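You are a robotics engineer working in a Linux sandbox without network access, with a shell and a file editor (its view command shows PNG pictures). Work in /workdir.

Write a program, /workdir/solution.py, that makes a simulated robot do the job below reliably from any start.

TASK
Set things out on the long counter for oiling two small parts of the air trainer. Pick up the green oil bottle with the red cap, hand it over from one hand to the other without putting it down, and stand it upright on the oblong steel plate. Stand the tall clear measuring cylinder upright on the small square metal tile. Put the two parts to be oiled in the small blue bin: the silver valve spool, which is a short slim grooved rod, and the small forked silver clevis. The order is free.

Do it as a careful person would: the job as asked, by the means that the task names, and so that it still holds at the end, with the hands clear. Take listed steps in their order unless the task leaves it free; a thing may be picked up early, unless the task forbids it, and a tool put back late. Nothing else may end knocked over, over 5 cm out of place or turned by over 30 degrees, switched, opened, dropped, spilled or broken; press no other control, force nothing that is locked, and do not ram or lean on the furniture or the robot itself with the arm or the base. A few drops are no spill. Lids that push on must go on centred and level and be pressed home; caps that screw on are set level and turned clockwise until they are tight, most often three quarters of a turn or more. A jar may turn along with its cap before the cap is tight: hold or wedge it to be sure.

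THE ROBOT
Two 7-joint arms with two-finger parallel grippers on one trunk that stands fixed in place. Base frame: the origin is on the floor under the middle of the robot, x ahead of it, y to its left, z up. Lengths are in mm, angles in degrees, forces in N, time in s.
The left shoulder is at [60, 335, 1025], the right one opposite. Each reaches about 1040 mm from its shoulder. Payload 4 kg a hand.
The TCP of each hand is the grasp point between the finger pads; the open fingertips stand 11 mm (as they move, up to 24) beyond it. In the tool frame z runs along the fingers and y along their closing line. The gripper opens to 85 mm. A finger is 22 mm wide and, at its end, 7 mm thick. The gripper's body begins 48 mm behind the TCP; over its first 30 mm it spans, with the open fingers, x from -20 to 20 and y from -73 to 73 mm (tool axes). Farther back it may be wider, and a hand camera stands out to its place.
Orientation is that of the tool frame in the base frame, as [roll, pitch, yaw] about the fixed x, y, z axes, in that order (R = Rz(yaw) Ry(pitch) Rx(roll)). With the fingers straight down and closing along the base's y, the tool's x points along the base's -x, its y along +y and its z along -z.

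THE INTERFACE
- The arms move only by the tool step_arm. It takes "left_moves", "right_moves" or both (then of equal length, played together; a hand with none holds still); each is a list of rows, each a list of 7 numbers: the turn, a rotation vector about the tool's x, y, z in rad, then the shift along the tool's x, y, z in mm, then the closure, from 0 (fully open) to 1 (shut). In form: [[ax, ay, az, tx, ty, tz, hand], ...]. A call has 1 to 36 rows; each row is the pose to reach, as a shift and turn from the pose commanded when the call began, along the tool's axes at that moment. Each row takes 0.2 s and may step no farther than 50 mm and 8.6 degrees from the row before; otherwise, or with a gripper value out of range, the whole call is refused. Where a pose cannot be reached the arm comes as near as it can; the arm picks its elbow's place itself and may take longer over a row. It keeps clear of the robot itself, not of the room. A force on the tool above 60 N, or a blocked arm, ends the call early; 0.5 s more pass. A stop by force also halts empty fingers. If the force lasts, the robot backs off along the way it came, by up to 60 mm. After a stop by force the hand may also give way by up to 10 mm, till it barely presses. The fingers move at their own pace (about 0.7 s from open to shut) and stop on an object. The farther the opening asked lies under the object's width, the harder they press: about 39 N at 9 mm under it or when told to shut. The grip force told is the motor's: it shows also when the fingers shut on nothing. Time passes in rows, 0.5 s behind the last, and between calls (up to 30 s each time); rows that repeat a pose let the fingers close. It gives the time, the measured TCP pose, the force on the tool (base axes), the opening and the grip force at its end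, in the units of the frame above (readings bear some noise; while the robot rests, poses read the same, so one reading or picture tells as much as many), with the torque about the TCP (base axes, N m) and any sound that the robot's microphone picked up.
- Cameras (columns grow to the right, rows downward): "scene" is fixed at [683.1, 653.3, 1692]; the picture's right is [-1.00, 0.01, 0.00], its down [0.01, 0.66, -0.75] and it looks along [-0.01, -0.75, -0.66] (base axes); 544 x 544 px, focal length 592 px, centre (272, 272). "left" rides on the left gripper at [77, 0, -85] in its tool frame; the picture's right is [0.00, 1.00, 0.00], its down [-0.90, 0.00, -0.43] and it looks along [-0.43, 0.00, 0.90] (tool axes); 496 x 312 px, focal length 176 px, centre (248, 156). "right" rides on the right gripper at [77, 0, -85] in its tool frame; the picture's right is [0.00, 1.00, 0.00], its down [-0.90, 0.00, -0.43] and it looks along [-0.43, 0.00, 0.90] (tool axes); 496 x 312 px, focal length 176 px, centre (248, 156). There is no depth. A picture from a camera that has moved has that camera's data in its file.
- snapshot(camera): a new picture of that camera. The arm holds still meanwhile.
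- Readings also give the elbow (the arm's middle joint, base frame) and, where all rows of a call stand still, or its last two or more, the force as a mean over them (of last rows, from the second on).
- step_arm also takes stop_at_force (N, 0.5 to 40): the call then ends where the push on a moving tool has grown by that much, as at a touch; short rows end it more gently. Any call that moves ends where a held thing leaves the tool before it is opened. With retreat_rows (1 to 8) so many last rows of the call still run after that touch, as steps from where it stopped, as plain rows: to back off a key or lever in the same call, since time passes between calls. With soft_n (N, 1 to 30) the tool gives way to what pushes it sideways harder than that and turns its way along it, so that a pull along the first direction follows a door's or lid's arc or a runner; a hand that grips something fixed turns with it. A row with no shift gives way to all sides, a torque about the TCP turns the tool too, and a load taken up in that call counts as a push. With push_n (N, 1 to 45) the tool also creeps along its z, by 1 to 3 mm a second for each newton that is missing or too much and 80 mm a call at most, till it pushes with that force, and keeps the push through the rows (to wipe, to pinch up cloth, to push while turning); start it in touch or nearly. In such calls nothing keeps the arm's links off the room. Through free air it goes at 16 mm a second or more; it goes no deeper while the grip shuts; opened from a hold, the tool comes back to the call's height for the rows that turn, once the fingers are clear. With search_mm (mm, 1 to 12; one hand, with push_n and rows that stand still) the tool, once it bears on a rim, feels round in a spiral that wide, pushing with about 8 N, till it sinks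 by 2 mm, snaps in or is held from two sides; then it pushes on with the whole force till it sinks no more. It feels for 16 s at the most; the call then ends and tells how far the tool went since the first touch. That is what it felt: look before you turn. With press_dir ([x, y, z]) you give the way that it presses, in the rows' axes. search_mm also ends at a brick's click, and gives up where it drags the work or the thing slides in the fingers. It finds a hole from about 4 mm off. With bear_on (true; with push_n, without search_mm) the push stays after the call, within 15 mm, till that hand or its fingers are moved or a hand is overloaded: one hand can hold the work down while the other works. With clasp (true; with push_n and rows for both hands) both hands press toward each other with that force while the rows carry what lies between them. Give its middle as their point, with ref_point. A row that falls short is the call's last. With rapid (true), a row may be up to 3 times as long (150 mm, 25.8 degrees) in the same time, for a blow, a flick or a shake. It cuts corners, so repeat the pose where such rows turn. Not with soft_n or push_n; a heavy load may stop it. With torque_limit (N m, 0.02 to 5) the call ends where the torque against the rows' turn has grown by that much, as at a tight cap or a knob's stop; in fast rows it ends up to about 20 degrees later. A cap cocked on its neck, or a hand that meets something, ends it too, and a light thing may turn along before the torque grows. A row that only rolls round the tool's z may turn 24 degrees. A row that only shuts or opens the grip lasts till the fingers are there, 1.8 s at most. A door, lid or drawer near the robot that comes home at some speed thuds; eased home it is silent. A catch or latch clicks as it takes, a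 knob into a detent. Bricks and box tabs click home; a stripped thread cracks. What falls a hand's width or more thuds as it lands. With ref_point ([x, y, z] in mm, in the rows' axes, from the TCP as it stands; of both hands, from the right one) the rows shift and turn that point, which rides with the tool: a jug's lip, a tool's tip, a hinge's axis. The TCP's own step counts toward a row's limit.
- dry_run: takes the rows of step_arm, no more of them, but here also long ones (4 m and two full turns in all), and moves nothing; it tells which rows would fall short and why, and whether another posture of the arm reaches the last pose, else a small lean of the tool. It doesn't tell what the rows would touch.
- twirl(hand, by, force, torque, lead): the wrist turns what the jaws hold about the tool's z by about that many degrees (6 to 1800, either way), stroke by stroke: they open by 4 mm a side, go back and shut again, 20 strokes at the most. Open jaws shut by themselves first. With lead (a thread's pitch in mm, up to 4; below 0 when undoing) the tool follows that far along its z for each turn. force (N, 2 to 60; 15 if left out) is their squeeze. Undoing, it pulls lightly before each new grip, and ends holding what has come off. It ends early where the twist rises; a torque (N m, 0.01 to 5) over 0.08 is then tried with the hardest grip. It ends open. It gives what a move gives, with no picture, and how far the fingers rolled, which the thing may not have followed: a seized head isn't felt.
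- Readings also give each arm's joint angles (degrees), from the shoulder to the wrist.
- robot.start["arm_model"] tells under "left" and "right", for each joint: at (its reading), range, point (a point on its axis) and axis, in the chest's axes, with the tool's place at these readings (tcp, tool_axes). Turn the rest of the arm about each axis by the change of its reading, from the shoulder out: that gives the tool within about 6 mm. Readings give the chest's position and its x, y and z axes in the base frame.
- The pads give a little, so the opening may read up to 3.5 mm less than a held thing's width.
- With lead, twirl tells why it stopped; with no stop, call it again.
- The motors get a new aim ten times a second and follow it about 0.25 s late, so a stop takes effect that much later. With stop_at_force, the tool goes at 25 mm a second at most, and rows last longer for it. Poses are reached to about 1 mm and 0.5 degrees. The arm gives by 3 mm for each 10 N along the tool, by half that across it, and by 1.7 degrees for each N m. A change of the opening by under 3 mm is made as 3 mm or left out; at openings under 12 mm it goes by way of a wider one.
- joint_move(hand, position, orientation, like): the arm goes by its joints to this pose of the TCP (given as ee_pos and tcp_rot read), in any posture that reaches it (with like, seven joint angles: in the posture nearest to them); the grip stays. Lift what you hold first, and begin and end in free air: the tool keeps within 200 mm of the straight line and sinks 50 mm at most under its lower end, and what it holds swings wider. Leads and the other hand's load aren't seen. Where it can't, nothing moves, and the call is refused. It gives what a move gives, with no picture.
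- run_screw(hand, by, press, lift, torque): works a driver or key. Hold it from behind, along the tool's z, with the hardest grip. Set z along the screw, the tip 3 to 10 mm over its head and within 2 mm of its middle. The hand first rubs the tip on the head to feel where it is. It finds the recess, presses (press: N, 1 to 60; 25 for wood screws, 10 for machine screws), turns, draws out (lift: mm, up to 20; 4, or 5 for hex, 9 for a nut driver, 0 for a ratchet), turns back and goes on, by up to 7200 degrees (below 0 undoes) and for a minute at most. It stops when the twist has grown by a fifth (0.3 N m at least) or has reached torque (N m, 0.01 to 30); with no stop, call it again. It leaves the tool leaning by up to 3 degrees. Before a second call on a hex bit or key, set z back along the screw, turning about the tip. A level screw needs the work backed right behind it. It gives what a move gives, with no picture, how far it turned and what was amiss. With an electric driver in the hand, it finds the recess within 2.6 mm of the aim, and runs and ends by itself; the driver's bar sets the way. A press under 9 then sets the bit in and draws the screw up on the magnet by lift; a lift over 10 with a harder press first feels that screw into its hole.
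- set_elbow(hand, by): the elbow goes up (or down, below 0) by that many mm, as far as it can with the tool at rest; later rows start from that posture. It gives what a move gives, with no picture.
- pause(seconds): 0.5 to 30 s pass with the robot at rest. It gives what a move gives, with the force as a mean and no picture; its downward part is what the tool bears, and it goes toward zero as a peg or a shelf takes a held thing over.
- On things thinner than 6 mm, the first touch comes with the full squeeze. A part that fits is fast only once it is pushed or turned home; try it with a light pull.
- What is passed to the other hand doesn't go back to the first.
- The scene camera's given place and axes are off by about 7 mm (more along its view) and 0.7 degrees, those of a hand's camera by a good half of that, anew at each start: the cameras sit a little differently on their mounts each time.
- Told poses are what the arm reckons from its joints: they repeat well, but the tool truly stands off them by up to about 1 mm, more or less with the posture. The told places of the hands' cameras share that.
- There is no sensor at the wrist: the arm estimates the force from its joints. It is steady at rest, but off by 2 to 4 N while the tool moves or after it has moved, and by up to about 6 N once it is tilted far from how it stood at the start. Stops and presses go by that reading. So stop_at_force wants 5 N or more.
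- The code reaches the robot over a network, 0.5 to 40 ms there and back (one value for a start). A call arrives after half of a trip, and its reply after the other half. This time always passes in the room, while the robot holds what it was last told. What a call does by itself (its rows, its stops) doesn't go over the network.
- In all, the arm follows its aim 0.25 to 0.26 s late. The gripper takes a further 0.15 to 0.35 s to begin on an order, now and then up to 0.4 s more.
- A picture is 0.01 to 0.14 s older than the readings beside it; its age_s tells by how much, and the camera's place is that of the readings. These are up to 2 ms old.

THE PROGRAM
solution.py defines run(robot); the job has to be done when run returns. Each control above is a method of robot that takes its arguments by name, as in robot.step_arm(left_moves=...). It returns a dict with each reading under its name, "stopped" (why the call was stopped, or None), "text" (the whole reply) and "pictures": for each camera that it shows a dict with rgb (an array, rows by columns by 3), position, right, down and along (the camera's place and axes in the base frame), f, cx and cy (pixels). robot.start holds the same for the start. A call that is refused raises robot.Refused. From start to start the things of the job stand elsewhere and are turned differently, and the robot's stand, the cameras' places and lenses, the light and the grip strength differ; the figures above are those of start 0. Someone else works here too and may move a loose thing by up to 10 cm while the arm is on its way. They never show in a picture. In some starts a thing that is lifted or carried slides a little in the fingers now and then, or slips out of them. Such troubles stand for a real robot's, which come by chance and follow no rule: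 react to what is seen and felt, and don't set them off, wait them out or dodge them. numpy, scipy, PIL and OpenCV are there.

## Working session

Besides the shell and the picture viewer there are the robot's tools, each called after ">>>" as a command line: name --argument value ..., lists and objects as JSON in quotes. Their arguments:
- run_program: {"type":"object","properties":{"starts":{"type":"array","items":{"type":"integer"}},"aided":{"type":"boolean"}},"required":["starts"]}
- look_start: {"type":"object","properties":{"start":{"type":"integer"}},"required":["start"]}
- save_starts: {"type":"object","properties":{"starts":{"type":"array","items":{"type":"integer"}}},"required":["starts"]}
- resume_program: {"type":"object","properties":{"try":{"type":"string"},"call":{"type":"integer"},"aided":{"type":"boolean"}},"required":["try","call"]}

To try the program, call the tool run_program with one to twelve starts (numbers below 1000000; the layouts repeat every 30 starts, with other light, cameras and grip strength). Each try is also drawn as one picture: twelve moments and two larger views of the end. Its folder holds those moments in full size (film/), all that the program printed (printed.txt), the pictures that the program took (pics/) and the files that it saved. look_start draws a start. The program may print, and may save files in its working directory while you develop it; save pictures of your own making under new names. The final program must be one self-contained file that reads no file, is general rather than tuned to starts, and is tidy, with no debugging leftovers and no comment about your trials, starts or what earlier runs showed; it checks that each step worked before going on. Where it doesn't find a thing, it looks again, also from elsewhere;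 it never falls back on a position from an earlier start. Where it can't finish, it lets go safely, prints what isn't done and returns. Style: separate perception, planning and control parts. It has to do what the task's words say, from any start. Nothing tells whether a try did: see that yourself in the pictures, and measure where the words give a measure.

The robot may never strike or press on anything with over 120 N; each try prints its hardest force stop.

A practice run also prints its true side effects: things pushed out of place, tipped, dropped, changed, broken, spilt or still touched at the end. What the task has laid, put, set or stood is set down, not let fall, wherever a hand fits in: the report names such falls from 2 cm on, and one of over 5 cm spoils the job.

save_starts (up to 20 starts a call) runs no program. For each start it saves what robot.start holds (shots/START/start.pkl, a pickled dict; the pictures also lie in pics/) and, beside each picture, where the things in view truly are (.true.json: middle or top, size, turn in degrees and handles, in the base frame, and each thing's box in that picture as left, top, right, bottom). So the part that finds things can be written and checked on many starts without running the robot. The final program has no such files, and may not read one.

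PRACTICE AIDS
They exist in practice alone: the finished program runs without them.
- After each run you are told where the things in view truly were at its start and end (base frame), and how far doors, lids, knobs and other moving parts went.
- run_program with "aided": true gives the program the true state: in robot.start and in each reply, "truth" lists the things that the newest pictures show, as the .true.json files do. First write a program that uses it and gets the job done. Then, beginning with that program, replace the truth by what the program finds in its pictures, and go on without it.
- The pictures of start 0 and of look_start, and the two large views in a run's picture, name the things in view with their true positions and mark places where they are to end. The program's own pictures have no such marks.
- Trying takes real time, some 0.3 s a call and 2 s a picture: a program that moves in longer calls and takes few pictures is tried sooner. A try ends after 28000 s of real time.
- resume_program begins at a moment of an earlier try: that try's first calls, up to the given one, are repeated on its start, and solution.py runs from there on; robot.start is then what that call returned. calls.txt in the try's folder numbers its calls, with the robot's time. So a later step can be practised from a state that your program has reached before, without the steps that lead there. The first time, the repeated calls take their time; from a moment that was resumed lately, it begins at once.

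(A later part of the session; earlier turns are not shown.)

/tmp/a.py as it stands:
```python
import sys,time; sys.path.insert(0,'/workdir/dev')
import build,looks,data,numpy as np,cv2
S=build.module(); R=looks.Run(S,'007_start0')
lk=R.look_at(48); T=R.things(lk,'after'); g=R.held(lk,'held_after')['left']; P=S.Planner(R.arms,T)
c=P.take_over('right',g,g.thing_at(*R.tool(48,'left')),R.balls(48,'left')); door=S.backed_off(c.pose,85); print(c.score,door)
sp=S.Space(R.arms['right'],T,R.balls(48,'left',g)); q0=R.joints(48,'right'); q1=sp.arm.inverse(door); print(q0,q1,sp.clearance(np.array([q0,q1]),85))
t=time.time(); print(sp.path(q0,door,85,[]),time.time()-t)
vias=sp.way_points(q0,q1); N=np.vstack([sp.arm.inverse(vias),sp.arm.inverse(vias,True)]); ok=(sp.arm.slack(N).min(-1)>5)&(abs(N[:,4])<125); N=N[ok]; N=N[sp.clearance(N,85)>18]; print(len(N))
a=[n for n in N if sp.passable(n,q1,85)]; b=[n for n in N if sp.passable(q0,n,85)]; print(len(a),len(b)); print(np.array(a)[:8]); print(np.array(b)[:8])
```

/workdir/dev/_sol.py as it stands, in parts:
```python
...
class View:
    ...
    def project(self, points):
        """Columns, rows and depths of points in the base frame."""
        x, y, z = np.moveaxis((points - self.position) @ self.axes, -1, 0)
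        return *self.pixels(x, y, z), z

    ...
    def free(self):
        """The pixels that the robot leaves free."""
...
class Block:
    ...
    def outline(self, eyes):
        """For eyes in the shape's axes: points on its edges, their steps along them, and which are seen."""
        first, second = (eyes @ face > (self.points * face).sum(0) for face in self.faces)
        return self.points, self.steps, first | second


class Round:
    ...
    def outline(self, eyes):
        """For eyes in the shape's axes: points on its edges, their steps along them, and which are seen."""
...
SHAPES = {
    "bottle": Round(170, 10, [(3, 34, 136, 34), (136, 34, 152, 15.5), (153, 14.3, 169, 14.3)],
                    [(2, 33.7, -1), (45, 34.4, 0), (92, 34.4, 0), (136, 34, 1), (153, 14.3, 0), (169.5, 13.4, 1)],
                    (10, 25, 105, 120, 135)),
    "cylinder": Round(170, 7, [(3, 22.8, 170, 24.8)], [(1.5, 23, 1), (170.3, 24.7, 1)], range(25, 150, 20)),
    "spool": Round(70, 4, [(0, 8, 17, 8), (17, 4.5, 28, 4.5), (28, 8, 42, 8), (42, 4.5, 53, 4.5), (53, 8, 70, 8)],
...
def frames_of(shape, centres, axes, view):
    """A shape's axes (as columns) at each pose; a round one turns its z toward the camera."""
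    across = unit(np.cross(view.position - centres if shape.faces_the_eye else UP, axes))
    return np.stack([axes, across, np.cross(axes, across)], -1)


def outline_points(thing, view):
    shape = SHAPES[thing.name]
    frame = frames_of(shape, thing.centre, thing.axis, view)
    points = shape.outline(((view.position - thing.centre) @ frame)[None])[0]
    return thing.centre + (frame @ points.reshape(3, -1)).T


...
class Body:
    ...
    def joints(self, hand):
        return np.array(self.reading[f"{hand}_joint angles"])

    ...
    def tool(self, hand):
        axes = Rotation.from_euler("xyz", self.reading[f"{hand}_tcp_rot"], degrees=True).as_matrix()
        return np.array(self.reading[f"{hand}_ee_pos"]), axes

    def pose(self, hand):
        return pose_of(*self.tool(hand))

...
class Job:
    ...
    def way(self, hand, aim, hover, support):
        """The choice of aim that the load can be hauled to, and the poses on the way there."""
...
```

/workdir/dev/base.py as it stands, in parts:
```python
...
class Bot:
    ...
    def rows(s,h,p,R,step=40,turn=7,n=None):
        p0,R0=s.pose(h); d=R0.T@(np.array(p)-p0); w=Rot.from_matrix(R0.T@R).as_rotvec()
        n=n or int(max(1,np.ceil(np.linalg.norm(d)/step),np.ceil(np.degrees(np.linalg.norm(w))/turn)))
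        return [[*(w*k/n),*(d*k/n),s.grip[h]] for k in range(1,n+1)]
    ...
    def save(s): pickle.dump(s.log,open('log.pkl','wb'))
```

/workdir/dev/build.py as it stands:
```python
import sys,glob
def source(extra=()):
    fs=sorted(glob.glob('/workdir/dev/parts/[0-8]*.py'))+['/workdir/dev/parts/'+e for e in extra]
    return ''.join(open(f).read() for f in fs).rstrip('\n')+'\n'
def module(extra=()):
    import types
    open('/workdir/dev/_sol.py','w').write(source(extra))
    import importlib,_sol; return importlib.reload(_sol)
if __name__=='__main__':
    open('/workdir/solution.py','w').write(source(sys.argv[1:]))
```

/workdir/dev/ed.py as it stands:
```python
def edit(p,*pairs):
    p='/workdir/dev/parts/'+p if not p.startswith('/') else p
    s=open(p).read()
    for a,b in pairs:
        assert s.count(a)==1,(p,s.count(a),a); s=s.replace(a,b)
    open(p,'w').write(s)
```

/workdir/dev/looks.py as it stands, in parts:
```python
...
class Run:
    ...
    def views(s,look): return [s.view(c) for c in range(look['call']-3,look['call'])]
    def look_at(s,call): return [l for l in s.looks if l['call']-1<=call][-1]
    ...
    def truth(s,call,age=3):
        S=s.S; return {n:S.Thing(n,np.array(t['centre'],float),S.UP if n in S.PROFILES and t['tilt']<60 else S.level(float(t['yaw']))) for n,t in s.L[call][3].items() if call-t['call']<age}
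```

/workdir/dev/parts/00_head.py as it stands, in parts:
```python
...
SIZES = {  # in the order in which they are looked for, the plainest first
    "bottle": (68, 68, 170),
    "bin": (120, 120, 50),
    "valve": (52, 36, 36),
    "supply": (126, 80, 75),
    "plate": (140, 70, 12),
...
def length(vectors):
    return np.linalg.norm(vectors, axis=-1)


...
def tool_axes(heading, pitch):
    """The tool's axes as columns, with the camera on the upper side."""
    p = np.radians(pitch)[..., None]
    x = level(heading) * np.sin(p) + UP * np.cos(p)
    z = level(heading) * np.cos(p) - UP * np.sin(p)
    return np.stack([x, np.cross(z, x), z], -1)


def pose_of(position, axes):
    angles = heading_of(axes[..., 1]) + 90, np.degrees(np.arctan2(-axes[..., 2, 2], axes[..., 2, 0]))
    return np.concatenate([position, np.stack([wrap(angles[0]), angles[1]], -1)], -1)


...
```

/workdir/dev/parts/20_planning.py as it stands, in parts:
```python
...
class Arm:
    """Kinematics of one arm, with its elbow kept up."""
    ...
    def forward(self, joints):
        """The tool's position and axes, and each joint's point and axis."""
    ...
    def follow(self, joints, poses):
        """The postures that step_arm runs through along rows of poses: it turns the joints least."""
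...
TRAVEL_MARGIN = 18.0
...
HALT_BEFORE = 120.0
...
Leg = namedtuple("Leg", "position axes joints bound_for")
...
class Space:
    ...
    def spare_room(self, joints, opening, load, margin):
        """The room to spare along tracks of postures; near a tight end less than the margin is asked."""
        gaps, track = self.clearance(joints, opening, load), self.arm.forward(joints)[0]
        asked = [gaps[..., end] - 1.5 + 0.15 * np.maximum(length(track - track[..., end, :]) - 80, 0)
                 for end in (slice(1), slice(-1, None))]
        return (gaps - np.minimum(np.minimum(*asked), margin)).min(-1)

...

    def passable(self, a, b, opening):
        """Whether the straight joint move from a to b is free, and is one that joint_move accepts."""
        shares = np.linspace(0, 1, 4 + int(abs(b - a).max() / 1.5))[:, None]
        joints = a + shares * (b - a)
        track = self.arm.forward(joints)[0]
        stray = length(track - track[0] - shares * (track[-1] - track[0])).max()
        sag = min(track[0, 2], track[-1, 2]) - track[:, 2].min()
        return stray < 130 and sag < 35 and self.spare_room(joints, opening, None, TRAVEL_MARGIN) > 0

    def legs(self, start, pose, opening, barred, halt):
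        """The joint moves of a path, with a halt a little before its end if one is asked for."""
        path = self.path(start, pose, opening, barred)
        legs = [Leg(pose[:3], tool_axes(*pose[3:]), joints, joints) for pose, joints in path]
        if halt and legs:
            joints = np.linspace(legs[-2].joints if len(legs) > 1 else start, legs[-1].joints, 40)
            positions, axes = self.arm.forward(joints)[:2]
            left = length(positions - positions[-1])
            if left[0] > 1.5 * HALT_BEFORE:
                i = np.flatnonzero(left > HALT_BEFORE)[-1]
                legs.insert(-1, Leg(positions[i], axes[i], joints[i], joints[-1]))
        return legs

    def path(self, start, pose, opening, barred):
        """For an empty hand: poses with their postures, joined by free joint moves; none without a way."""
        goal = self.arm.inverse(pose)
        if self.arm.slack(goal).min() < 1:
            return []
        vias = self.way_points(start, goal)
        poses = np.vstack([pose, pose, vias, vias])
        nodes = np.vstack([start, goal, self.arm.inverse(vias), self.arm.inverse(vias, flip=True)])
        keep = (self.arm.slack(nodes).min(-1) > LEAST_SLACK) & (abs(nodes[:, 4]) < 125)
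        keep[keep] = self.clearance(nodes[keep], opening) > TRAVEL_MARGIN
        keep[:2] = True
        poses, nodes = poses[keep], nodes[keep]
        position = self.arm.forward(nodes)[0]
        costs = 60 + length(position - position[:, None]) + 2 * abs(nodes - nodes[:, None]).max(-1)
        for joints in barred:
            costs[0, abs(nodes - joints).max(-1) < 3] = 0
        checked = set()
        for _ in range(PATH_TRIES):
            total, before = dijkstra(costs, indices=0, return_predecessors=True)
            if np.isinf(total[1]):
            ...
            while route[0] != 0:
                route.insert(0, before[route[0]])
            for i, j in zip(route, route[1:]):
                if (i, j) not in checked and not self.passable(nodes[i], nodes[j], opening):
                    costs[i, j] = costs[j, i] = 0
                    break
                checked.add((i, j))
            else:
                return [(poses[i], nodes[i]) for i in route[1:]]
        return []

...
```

```bash
cd /workdir/dev; python3 - <<'E'
from ed import edit
s=open('parts/20_planning.py').read()
a=s.index('    def passable(self'); b=s.index('    def path(self')
s=s[:a]+'''    def passable(self, a, b, opening):
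        """Whether the straight joint move from a to b is free."""
        return self.spare_room(np.linspace(a, b, 4 + int(abs(b - a).max() / 1.5)), opening, None, TRAVEL_MARGIN) > 0

    def halts(self, a, b):
        """Postures that cut a joint move into pieces which keep as near a straight line as joint_move wants."""
        for count in range(1, 7):
            cuts = np.linspace(a, b, count + 1)
            tracks = self.arm.forward(np.linspace(cuts[:-1], cuts[1:], 12))[0]
            stray = length(tracks - np.linspace(tracks[0], tracks[-1], 12)).max()
            if stray < 120 and (tracks[[0, -1], :, 2].min(0) - tracks[..., 2].min(0)).max() < 30:
                break
        return list(cuts[1:])

    def legs(self, start, pose, opening, barred, wary):
        """The joint moves of a path; if wary, with a halt a little before its end."""
        path = self.path(start, pose, opening, barred)
        if not path:
            return []
        halts = [(halt, b) for a, b in zip(path, path[1:]) for halt in self.halts(a, b)]
        last = np.linspace(halts[-2][0] if len(halts) > 1 else start, path[-1], 40)
        left = length(self.arm.forward(last)[0] - pose[:3])
        if wary and left[0] > 1.5 * HALT_BEFORE:
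            halts.insert(-1, (last[left > HALT_BEFORE][-1], path[-1]))
        legs = [Leg(*self.arm.forward(halt)[:2], halt, node) for halt, node in halts]
        return [*legs[:-1], Leg(pose[:3], tool_axes(*pose[3:]), path[-1], path[-1])]

'''+s[b:]
open('parts/20_planning.py','w').write(s)
edit('20_planning.py',
('"""For an empty hand: poses with their postures, joined by free joint moves; none without a way."""','"""For an empty hand: postures from the start on, joined by free joint moves; none without a way."""'),
("        poses = np.vstack([pose, pose, vias, vias])\n",""),
("poses, nodes = poses[keep], nodes[keep]","nodes = nodes[keep]"),
("return [(poses[i], nodes[i]) for i in route[1:]]","return list(nodes[route])"),
(" & (abs(nodes[:, 4]) < 125)"," & (abs(nodes[:, 4]) < 140)"))
E
export OMP_NUM_THREADS=1 OPENBLAS_NUM_THREADS=1; sed -i 's/sp.path(q0,door,85,\[\])/[l.joints for l in sp.legs(q0,door,85,[],True)]/' /tmp/a.py; python3 /tmp/a.py | head -8
cat > t_follow.py <<'E'
# how well does Arm.follow predict the posture after step_arm calls?
import build,looks,sys,glob,os,numpy as np
from scipy.spatial.transform import Rotation as Ro
S=build.module()
for run in sorted(glob.glob('/workdir/runs/'+sys.argv[1])):
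    R=looks.Run(S,os.path.basename(run)); W=[]
    for i,(n,k,r,T) in enumerate(R.L):
        if n=='step_arm' and not r['stopped']:
            h='left' if 'left_moves' in k else 'right'; rows=np.array(k[h+'_moves']); p,a=R.tool(i-1,h)
            if len(rows)<4: continue
            poses=S.pose_of(p+rows[:,3:6]@a.T,a@Ro.from_rotvec(rows[:,:3]).as_matrix())
            q=R.arms[h].follow(R.joints(i-1,h),poses[None])[0,-1]; q1=R.joints(i,h)
            e=S.length(R.arms[h].forward(q)[2][3]-R.arms[h].forward(q1)[2][3]); W.append((e,i,abs(q-q1).max(),q1,q))
        if n=='joint_move':
            d=R.joints(i,k['hand'])-k['like']
            if abs(d).max()>6: print('  joint_move',i,d,np.array(k['like']))
    W.sort(key=lambda w:-w[0]); print(R.name,'median elbow err %.1f'%np.median([w[0] for w in W]),*['\n   %.0fmm call %d %.0f %s %s'%w for w in W[:int(sys.argv[2])]])
E
python3 t_follow.py 007* 4
```

```text
8.982137066130573 [ 495.2 -436.7 1010.    71.4   18. ]
[-59.1 -11.    1.1  92.8 -32.6  85.6  69. ] [-48.5  44.    0.   90.9 123.9 -96.8 -38.2] [62.8 42.1]
[array([-58.1,  -0.2,   0.8,  95.5,   7.8,  39.2,  43.1]), array([-57.1,  10.6,   0.6,  98.2,  48.2,  -7.2,  17.1]), array([-56. ,  21.4,   0.3, 100.8,  88.6, -53.6,  -8.8]), array([-55. ,  32.2,   0. , 103.5, 129. , -99.9, -34.7]), array([-48.5,  44. ,   0. ,  90.9, 123.9, -96.8, -38.2])] 0.0905296802520752
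67
11 64
[[ -30.4  -25.8    0.    78.8   -0.    91.9    0. ]
 [ -69.8   11.7    0.    86.2  121.   -44.9 -107.2]
 [ -77.9   -4.7    0.   104.   117.6  -51.3 -100.4]
  joint_move 1 [-14.3   0.5 -14.2  -0.5   0.1   0.    0.1] [ 36.9  -0.5  -0.   74.8  14.8  85.4 -35.5]
  joint_move 63 [ 2.7 -0.1  2.3  0.1 -6.3  0.   6.6] [ -3.8 -14.9   0.  130.4   0.   -5.5   0. ]
007_start0 median elbow err 1.1 
   5mm call 216 2 [38.5 29.4 -0.4 77.2  1.8 63.6 -8. ] [37.2 29.5 -2.2 77.2  2.7 63.4 -8.5] 
   4mm call 163 2 [ 21.9  30.8  -6.1  94.4 -85.1 -23.5  73.6] [ 22.9  30.6  -4.6  94.4 -85.4 -22.5  73.5] 
   4mm call 34 1 [ 61.8  50.2   1.2  77.1   0.2 -15.2  -1.2] [ 61.2  50.2   0.4  77.    1.1 -15.2  -1.3] 
   3mm call 100 1 [-16.9  40.9 -10.1 108.   61.9 -48.9 -25.1] [-16.4  40.7  -9.5 108.   61.9 -48.6 -25.5]
```

```bash
cd /workdir/dev; python3 build.py 90_truth.py
```

```text
(no output)
```

>>> run_program --starts '[1,2,3,4,5,8]' --aided true

```text
start 1: the program ran to its end; ended at 335 s after 251 calls; force stops 0; side effects: none; picture: runs/008_start1/film.png
truly, at the start (base frame, mm): air tool oil can middle [774.0, -285.0, 985.0], turned -71.0 degrees; steel slide plate middle [883.0, -119.0, 906.0], turned 22.0 degrees; measuring cylinder middle [606.0, 44.0, 985.0], turned 35.0 degrees; polished metal tile middle [856.0, 67.0, 904.0], turned 80.0 degrees; valve spool middle [879.0, 320.0, 983.0], turned -90.0 degrees; rod clevis middle [607.0, -262.0, 910.0], turned -138.0 degrees
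truly, at the end (base frame, mm): air tool oil can middle [881.0, -120.0, 997.0], turned -142.0 degrees; steel slide plate middle [883.0, -119.0, 906.0], turned 22.0 degrees; measuring cylinder middle [857.0, 67.0, 994.0], turned 28.0 degrees; polished metal tile middle [856.0, 67.0, 904.0], turned 80.0 degrees; valve spool middle [879.0, 320.0, 983.0], turned -90.0 degrees; bin blue top [719.0, 206.0, 903.0], turned -86.0 degrees; rod clevis middle [701.0, 179.0, 913.0], turned -36.0 degrees; counter reset button middle [703.0, 470.0, 1108.0], slid to -0.0 (shut 0.0, open 5.0); relay box stop button middle [703.0, 525.0, 1108.0], slid to -0.0 (shut 0.0, open 5.0); relay box start button middle [703.0, 580.0, 1108.0], slid to -0.0 (shut 0.0, open 5.0)
truly, parts that move: counter reset button slides from 0 (shut) to 5 (open) mm: -0 at the start, -0 to -0 on the way, -0 at the end; relay box stop button slides from 0 (shut) to 5 (open) mm: -0 at the start, -0 to -0 on the way, -0 at the end; relay box start button slides from 0 (shut) to 5 (open) mm: -0 at the start, -0 to -0 on the way, -0 at the end; fourth cupboard right door turns from 0 (shut) to 100 (open) degrees: 0 at the start, 0 to 0 on the way, 0 at the end
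  find WRONG valve [ 4.1 -2.4  1. ]
  find WRONG supply [ 4.4 -1.4  0.5]
17 bottle l 7 
  call 29 WRONG valve [ 4.1 -2.4  1. ] tilt 0
  call 73 moved valve [-9.5  0.   0. ]
  call 73 WRONG valve [-3.9 -2.4  1. ] tilt 0
  call 91 moved clevis [ 3.1 -6.6  0. ]
  call 91 WRONG clevis [ 3.1 -5.5  0. ] tilt 0
110 cylinder r 36 
  call 142 WRONG spool [ 0.5 -6.2  0. ] tilt 0
153 clevis l 4 
  call 164 moved supply [  4.5 -10.8   0. ]
  call 164 moved cylinder [-2.5  7.1  0. ]
  call 164 WRONG cylinder [-3.   5.9  0. ] tilt 0
  call 187 WRONG supply [  8.2 -10.    0.5] tilt 0
  call 197 moved clevis [ -9.2 -14.5   0. ]
197 spool l -5 
  call 202 moved spool [-29.6  63.2 -75. ]
  call 202 WRONG supply [ 6.2 -5.6  0.5] tilt 0
  call 202 WRONG spool [-29.1  57.  -75. ] tilt 0
Planning anew: the spool isn't where it was.
Not done: the spool isn't known to be set out on or in the bin.
calls 252 looks 43 cpu 86

start 2: the program ran to its end; ended at 444 s after 356 calls; force stops 0; side effects: none; picture: runs/008_start2/film.png
truly, at the start (base frame, mm): air tool oil can middle [857.0, -612.0, 985.0], turned 74.0 degrees; steel slide plate middle [945.0, -418.0, 906.0], turned 38.0 degrees; measuring cylinder middle [736.0, -249.0, 985.0], turned 36.0 degrees; polished metal tile middle [835.0, -234.0, 904.0], turned 58.0 degrees; valve spool middle [902.0, 270.0, 983.0], turned -90.0 degrees; bin blue top [649.0, 178.0, 903.0], turned 100.0 degrees; rod clevis middle [584.0, -104.0, 910.0], turned -122.0 degrees; parts bin middle [649.0, 178.0, 925.0], turned 100.0 degrees
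truly, at the end (base frame, mm): air tool oil can middle [945.0, -416.0, 997.0], turned -54.0 degrees; steel slide plate middle [945.0, -418.0, 906.0], turned 38.0 degrees; measuring cylinder middle [838.0, -233.0, 994.0], turned 36.0 degrees; polished metal tile middle [835.0, -234.0, 904.0], turned 58.0 degrees; valve spool middle [649.0, 177.0, 911.0], turned -126.0 degrees; bin blue top [649.0, 178.0, 903.0], turned 100.0 degrees; rod clevis middle [666.0, 164.0, 913.0], turned -125.0 degrees
truly, parts that move: counter reset button slides from 0 (shut) to 5 (open) mm: -0 at the start, -0 to -0 on the way, -0 at the end; shock absorber rod slides from 0 (shut) to 23 (open) mm: -0 at the start, -0 to -0 on the way, -0 at the end; relay box stop button slides from 0 (shut) to 5 (open) mm: -0 at the start, -0 to -0 on the way, -0 at the end; relay box start button slides from 0 (shut) to 5 (open) mm: -0 at the start, -0 to -0 on the way, -0 at the end; relay box power switch turns from 0 (shut) to 90 (open) degrees: 0 at the start, 0 to 0 on the way, 0 at the end; fourth cupboard left door turns from 0 (shut) to 100 (open) degrees: 0 at the start, 0 to 0 on the way, 0 at the end
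  find WRONG valve [ 5.9 -1.   1. ]
  find WRONG supply [4.  2.1 0.5]
17 bottle r 7 aside
  call 21 WRONG valve [ 5.9 -1.   1. ] tilt 0
  call 36 WRONG valve [7.4 2.9 1. ] tilt 0
  call 64 WRONG valve [5.6 0.  1. ] tilt 0
83 bottle l 8 
  call 117 WRONG cylinder [2.8 3.  0. ] tilt 0
  call 163 WRONG cylinder [ 6.1 -0.1  0. ] tilt 0
  call 171 WRONG bottle [4.5 2.8 0.3] tilt 1
  call 198 moved valve [6.5 3.5 0. ]
  call 198 WRONG valve [4.4 5.1 1. ] tilt 0
198 cylinder r 25 
  call 203 moved plate [ 5.6 -4.4  0. ]
  call 203 WRONG valve [7.2 3.6 1. ] tilt 0
  call 203 WRONG plate [ 6.8 -2.2  0. ] tilt 0
237 clevis l 24 
277 spool l -0 
  call 297 WRONG supply [6.1 2.6 0.5] tilt 0
  call 311 moved spool [ 9.1 -6.2  0. ]
  NOT FOUND clevis
  NOT FOUND spool
  NOT FOUND clevis
  find WRONG spool [ 211.6 -421.9    6. ]
  call 356 WRONG spool [ 213.1 -421.     6. ] tilt 88
Not done: the clevis isn't known to be set out on or in the bin.
Not done: the spool isn't known to be set out on or in the bin.
calls 357 looks 65 cpu 118

start 3: the program ran to its end; ended at 378 s after 309 calls; force stops 0; side effects: none; picture: runs/008_start3/film.png
truly, at the start (base frame, mm): air tool oil can middle [494.0, -510.0, 985.0], turned 101.0 degrees; steel slide plate middle [736.0, -282.0, 906.0], turned -66.0 degrees; measuring cylinder middle [694.0, -413.0, 985.0], turned 49.0 degrees; polished metal tile middle [871.0, -58.0, 904.0], turned -85.0 degrees; valve spool middle [780.0, 189.0, 983.0], turned -90.0 degrees; bin blue top [592.0, 115.0, 903.0], turned 20.0 degrees; rod clevis middle [543.0, -280.0, 910.0], turned -36.0 degrees; parts bin middle [592.0, 115.0, 925.0], turned 20.0 degrees
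truly, at the end (base frame, mm): air tool oil can middle [736.0, -281.0, 997.0], turned 17.0 degrees; steel slide plate middle [736.0, -282.0, 906.0], turned -66.0 degrees; measuring cylinder middle [870.0, -59.0, 994.0], turned 59.0 degrees; polished metal tile middle [871.0, -58.0, 904.0], turned -85.0 degrees; valve spool middle [576.0, 156.0, 911.0], turned -159.0 degrees; bin blue top [592.0, 115.0, 903.0], turned 20.0 degrees; rod clevis middle [611.0, 100.0, 913.0], turned 22.0 degrees; counter reset button middle [703.0, 470.0, 1108.0], slid to -0.0 (shut 0.0, open 5.0); relay box stop button middle [703.0, 525.0, 1108.0], slid to -0.0 (shut 0.0, open 5.0); relay box start button middle [703.0, 580.0, 1108.0], slid to -0.0 (shut 0.0, open 5.0)
truly, parts that move: counter reset button slides from 0 (shut) to 5 (open) mm: -0 at the start, -0 to -0 on the way, -0 at the end; relay box stop button slides from 0 (shut) to 5 (open) mm: -0 at the start, -0 to -0 on the way, -0 at the end; relay box start button slides from 0 (shut) to 5 (open) mm: -0 at the start, -0 to -0 on the way, -0 at the end; air motor lever turns from -28 (shut) to 28 (open) degrees: 0 at the start, 0 to 0 on the way, 0 at the end; fourth cupboard right door turns from 0 (shut) to 100 (open) degrees: 0 at the start, 0 to 0 on the way, 0 at the end
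17 bottle l 6 
  call 103 WRONG valve [ 3.5 -5.1  1. ] tilt 0
  call 111 moved valve [-6.  9.  0.]
  call 111 WRONG valve [-2.5  3.9  1. ] tilt 0
  call 122 WRONG plate [ 4. -1.  0.] tilt 0
122 cylinder r 34 
  call 127 moved valve [ 7.  -7.8  0. ]
  call 127 WRONG valve [ 4.5 -3.9  1. ] tilt 0
181 clevis r 8 
223 spool l -2 
  call 262 WRONG spool [  7.4 -18.9   0. ] tilt 128
  NOT FOUND spool
  find WRONG spool [ 297.  -241.9    6. ]
  call 309 WRONG spool [ 297.  -241.9    6. ] tilt 128
Not done: the spool isn't known to be set out on or in the bin.
calls 310 looks 55 cpu 87

start 4: the program ran to its end; ended at 292 s after 246 calls; force stops 0; side effects: none; picture: runs/008_start4/film.png
truly, at the start (base frame, mm): air tool oil can middle [563.0, -516.0, 985.0], turned 12.0 degrees; steel slide plate middle [765.0, -349.0, 906.0], turned 122.0 degrees; measuring cylinder middle [508.0, -18.0, 985.0], turned 150.0 degrees; polished metal tile middle [880.0, -7.0, 904.0], turned -112.0 degrees; valve spool middle [860.0, 320.0, 983.0], turned -90.0 degrees; bin blue top [639.0, 173.0, 903.0], turned 126.0 degrees; rod clevis middle [775.0, 77.0, 910.0], turned -100.0 degrees; parts bin middle [639.0, 173.0, 925.0], turned 126.0 degrees; counter reset button middle [703.0, 470.0, 1108.0], slid to -0.0 (shut 0.0, open 5.0); relay box stop button middle [703.0, 525.0, 1108.0], slid to -0.0 (shut 0.0, open 5.0)
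truly, at the end (base frame, mm): air tool oil can middle [765.0, -351.0, 997.0], turned 19.0 degrees; steel slide plate middle [765.0, -349.0, 906.0], turned 122.0 degrees; measuring cylinder middle [880.0, -7.0, 994.0], turned 132.0 degrees; polished metal tile middle [880.0, -7.0, 904.0], turned -112.0 degrees; valve spool middle [605.0, 176.0, 911.0], turned -96.0 degrees; bin blue top [639.0, 173.0, 903.0], turned 126.0 degrees; rod clevis middle [638.0, 172.0, 913.0], turned -98.0 degrees; counter reset button middle [703.0, 470.0, 1108.0], slid to -0.0 (shut 0.0, open 5.0); relay box stop button middle [703.0, 525.0, 1108.0], slid to -0.0 (shut 0.0, open 5.0); relay box start button middle [703.0, 580.0, 1108.0], slid to -0.0 (shut 0.0, open 5.0)
truly, parts that move: counter reset button slides from 0 (shut) to 5 (open) mm: -0 at the start, -0 to -0 on the way, -0 at the end; relay box stop button slides from 0 (shut) to 5 (open) mm: -0 at the start, -0 to -0 on the way, -0 at the end; relay box start button slides from 0 (shut) to 5 (open) mm: -0 at the start, -0 to -0 on the way, -0 at the end; relay box power switch turns from 0 (shut) to 90 (open) degrees: 0 at the start, 0 to 0 on the way, 0 at the end; air trainer valve lever turns from -28 (shut) to 28 (open) degrees: -28 at the start, -28 to -28 on the way, -28 at the end
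  find WRONG valve [ 3.5 -2.1  1. ]
  find WRONG supply [ 4.5 -0.1  0.5]
17 bottle l -3 
  call 29 WRONG valve [ 3.5 -2.1  1. ] tilt 0
  call 45 WRONG valve [5.1 1.4 1. ] tilt 0
109 cylinder l 32 
169 clevis l 21 
  call 174 moved supply [ -6.6 -12.5   0. ]
  call 178 WRONG supply [  4.1 -10.2   0.5] tilt 0
  call 182 WRONG supply [ 0.6 -9.4  0.5] tilt 0
  call 186 moved supply [  4.  -11.9   0. ]
  call 186 WRONG supply [  4.6 -21.2   0.5] tilt 0
  call 193 moved supply [14.8 -4.4  0. ]
  call 193 WRONG supply [ 19.4 -25.6   0.5] tilt 0
  call 197 WRONG supply [ 19.  -22.1   0.5] tilt 0
  call 207 moved supply [-14.4  24.8   0. ]
207 spool l -43 
  call 220 WRONG supply [ 5.6 -2.9  0.5] tilt 0
  call 241 WRONG spool [20.  -0.7  0. ] tilt 132
calls 247 looks 48 cpu 65

start 5: the program ran to its end; ended at 455 s after 344 calls; force stops 0; side effects: none; picture: runs/008_start5/film.png
truly, at the start (base frame, mm): air tool oil can middle [481.0, -211.0, 985.0], turned 128.0 degrees; steel slide plate middle [821.0, -142.0, 906.0], turned -23.0 degrees; measuring cylinder middle [640.0, -366.0, 985.0], turned 56.0 degrees; polished metal tile middle [832.0, 184.0, 904.0], turned -128.0 degrees; valve spool middle [832.0, 370.0, 983.0], turned -90.0 degrees; bin blue top [620.0, 130.0, 903.0], turned 175.0 degrees; rod clevis middle [463.0, 76.0, 910.0], turned -169.0 degrees; parts bin middle [620.0, 130.0, 925.0], turned 175.0 degrees
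truly, at the end (base frame, mm): air tool oil can middle [822.0, -143.0, 997.0], turned 21.0 degrees; steel slide plate middle [821.0, -142.0, 906.0], turned -23.0 degrees; measuring cylinder middle [833.0, 183.0, 994.0], turned 95.0 degrees; polished metal tile middle [832.0, 184.0, 904.0], turned -128.0 degrees; valve spool middle [614.0, 135.0, 911.0], turned -141.0 degrees; bin blue top [620.0, 130.0, 903.0], turned 175.0 degrees; rod clevis middle [636.0, 112.0, 913.0], turned -140.0 degrees; counter reset button middle [703.0, 520.0, 1108.0], slid to -0.0 (shut 0.0, open 5.0); relay box stop button middle [703.0, 575.0, 1108.0], slid to -0.0 (shut 0.0, open 5.0); relay box start button middle [703.0, 630.0, 1108.0], slid to -0.0 (shut 0.0, open 5.0)
truly, parts that move: counter reset button slides from 0 (shut) to 5 (open) mm: -0 at the start, -0 to -0 on the way, -0 at the end; relay box stop button slides from 0 (shut) to 5 (open) mm: -0 at the start, -0 to -0 on the way, -0 at the end; relay box start button slides from 0 (shut) to 5 (open) mm: -0 at the start, -0 to -0 on the way, -0 at the end
  find WRONG valve [ 4.  -1.4  1. ]
17 bottle l 18 
  call 40 WRONG valve [ 4.  -1.4  1. ] tilt 0
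  call 85 moved spool [ 6.9 -1.1  0. ]
  call 85 WRONG spool [ 6.4 -1.2  0. ] tilt 0
  call 93 WRONG bottle [0.7 0.9 6.7] tilt 0
  call 101 slid bottle to 42
112 cylinder l 36 
  call 120 moved spool [-6.9  1.   0. ]
  call 151 slid cylinder to 143
  call 152 step_arm stopped in row 8 (left hand): the held thing left the tool; the commanded pose is now the 
Planning anew: the left hand has no hold of the cylinder.
176 cylinder l 33 
227 clevis l 18 
265 spool l 1 
  call 299 WRONG spool [ 4.2 -5.3  0. ] tilt 22
  find WRONG clevis [225.9  58.9   6. ]
  call 324 WRONG tile [ 4.2 -1.8  0.5] tilt 0
  call 324 WRONG clevis [225.9  58.9   6. ] tilt 0
  find WRONG spool [201.9  25.4   6. ]
  call 344 WRONG clevis [229.5  63.5   6. ] tilt 0
  call 344 WRONG spool [201.9  25.4   6. ] tilt 22
Not done: the clevis isn't known to be set out on or in the bin.
Not done: the spool isn't known to be set out on or in the bin.
calls 345 looks 59 cpu 115

start 8: the program ran to its end; ended at 635 s after 475 calls; force stops 0; side effects: none; picture: runs/008_start8/film.png
truly, at the start (base frame, mm): air tool oil can middle [516.0, -622.0, 985.0], turned 129.0 degrees; steel slide plate middle [829.0, -177.0, 906.0], turned -115.0 degrees; measuring cylinder middle [720.0, -420.0, 985.0], turned 112.0 degrees; polished metal tile middle [685.0, -150.0, 904.0], turned 104.0 degrees; valve spool middle [830.0, 203.0, 983.0], turned -90.0 degrees; bin blue top [536.0, -64.0, 903.0], turned 87.0 degrees; rod clevis middle [758.0, -35.0, 910.0], turned -57.0 degrees; parts bin middle [536.0, -64.0, 925.0], turned 87.0 degrees
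truly, at the end (base frame, mm): air tool oil can middle [828.0, -175.0, 997.0], turned -56.0 degrees; steel slide plate middle [829.0, -177.0, 906.0], turned -115.0 degrees; measuring cylinder middle [685.0, -149.0, 994.0], turned 129.0 degrees; polished metal tile middle [685.0, -150.0, 904.0], turned 104.0 degrees; valve spool middle [524.0, -53.0, 911.0], turned -138.0 degrees; bin blue top [536.0, -64.0, 903.0], turned 87.0 degrees; rod clevis middle [545.0, -75.0, 913.0], turned -137.0 degrees
truly, parts that move: counter reset button slides from 0 (shut) to 5 (open) mm: -0 at the start, -0 to -0 on the way, -0 at the end; fifth cupboard left door turns from 0 (shut) to 100 (open) degrees: 0 at the start, 0 to 0 on the way, 0 at the end; relay box stop button slides from 0 (shut) to 5 (open) mm: -0 at the start, -0 to -0 on the way, -0 at the end; relay box start button slides from 0 (shut) to 5 (open) mm: -0 at the start, -0 to -0 on the way, -0 at the end
17 bottle r -3 
  call 21 moved valve [-7.9 -3.6  0. ]
  call 21 WRONG valve [-5.8 -2.4  1. ] tilt 0
  call 102 moved valve [8.  0.4 0. ]
129 clevis r 16 
  call 136 moved bottle [0.9 6.8 0. ]
  call 136 WRONG bottle [ 0.9  6.4 -0. ] tilt 0
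  call 148 moved valve [-7.9 -0.1  0. ]
  call 148 moved clevis [ 89.  -14.1   0. ]
  call 148 WRONG tile [-0.5 -4.8  0.5] tilt 0
Planning anew: the clevis isn't where it was.
152 bottle l -0 aside
  call 170 moved valve [7.9 0.6 0. ]
  call 181 slid bottle to 134
200 clevis r -5 
  call 211 moved valve [-7.9 -0.9  0. ]
240 bottle l 13 
  call 257 moved valve [7.6 0.  0. ]
295 cylinder r 36 
348 spool l -1 
  call 357 moved clevis [138.2 -35.6   6. ]
  call 357 WRONG clevis [137.4 -35.4   6. ] tilt 0
  call 384 moved clevis [-138.4   35.4   -6. ]
  NOT FOUND spool
  find WRONG spool [ 166.4 -123.6    6. ]
  call 436 WRONG spool [ 166.4 -123.6    6. ] tilt 45
  NOT FOUND clevis
  NOT FOUND clevis
Not done: the clevis isn't known to be set out on or in the bin.
Not done: the spool isn't known to be set out on or in the bin.
calls 476 looks 83 cpu 173
```

```bash
cd /workdir/dev; export OMP_NUM_THREADS=1 OPENBLAS_NUM_THREADS=1; cat > crops.py <<'E'
import build,looks,data,numpy as np,cv2,sys
from PIL import Image
def crop(S,v,t,size=300,span=1.1,mark=True,label=''):
    c,r,d=v.project(t.centre); half=max(span*max(S.SIZES[t.name])*v.f/d,12); k=size/2/half
    M=np.float32([[k,0,size/2-k*c],[0,k,size/2-k*r]]); im=v.rgb.copy(); im[~v.free]=im[~v.free]*.6+(50,0,50)
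    im=cv2.warpAffine(im,M,(size,size),flags=cv2.INTER_CUBIC).clip(0,255).astype('u1')
    if mark:
        sh=S.SHAPES[t.name]; fr=S.frames_of(sh,t.centre,t.axis,v); seen=sh.outline(((v.position-t.centre)@fr)[None])[2][0]
        for u in zip(*v.project(S.outline_points(t,v)[seen])[:2]): cv2.circle(im,tuple(int(x) for x in M@(*u,1)),1,(255,255,0),-1)
    cv2.putText(im,label,(3,12),0,.4,(255,255,255)); return im
def sheet(ims,n=6,path='/workdir/dev/m0.png'):
    ims=ims+[ims[0]*0]*(-len(ims)%n); Image.fromarray(np.vstack([np.hstack(ims[i:i+n]) for i in range(0,len(ims),n)])).save(path)
if __name__=='__main__':
    S=build.module(); ims=[]; Rs={}
    for a in sys.argv[1:]:
        run,call,name,cams=a.split(':'); R=Rs.get(run) or looks.Run(S,run); Rs={run:R}; lk=R.look_at(int(call)); t=R.truth(lk['call']-1,999)[name]
        for v in R.views(lk):
            if v.camera[0] in cams: ims.append(crop(S,v,t,label=f'{run} {lk["call"]-1} {v.camera[0]} %.2f %.0f'%tuple(lk['fits'].get(name,(0,0)))))
    sheet(ims)
E
python3 crops.py 008_start1:202:spool:slr 008_start1:142:spool:slr 008_start2:311:spool:sl 008_start2:316:spool:slr 008_start3:262:spool:l 008_start8:357:clevis:slr 008_start5:299:spool:l 008_start4:241:spool:l 008_start4:220:spool:l 008_start4:216:supply:ls 008_start2:36:valve:r 008_start1:91:clevis:slr
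```

```text
(no output)
```

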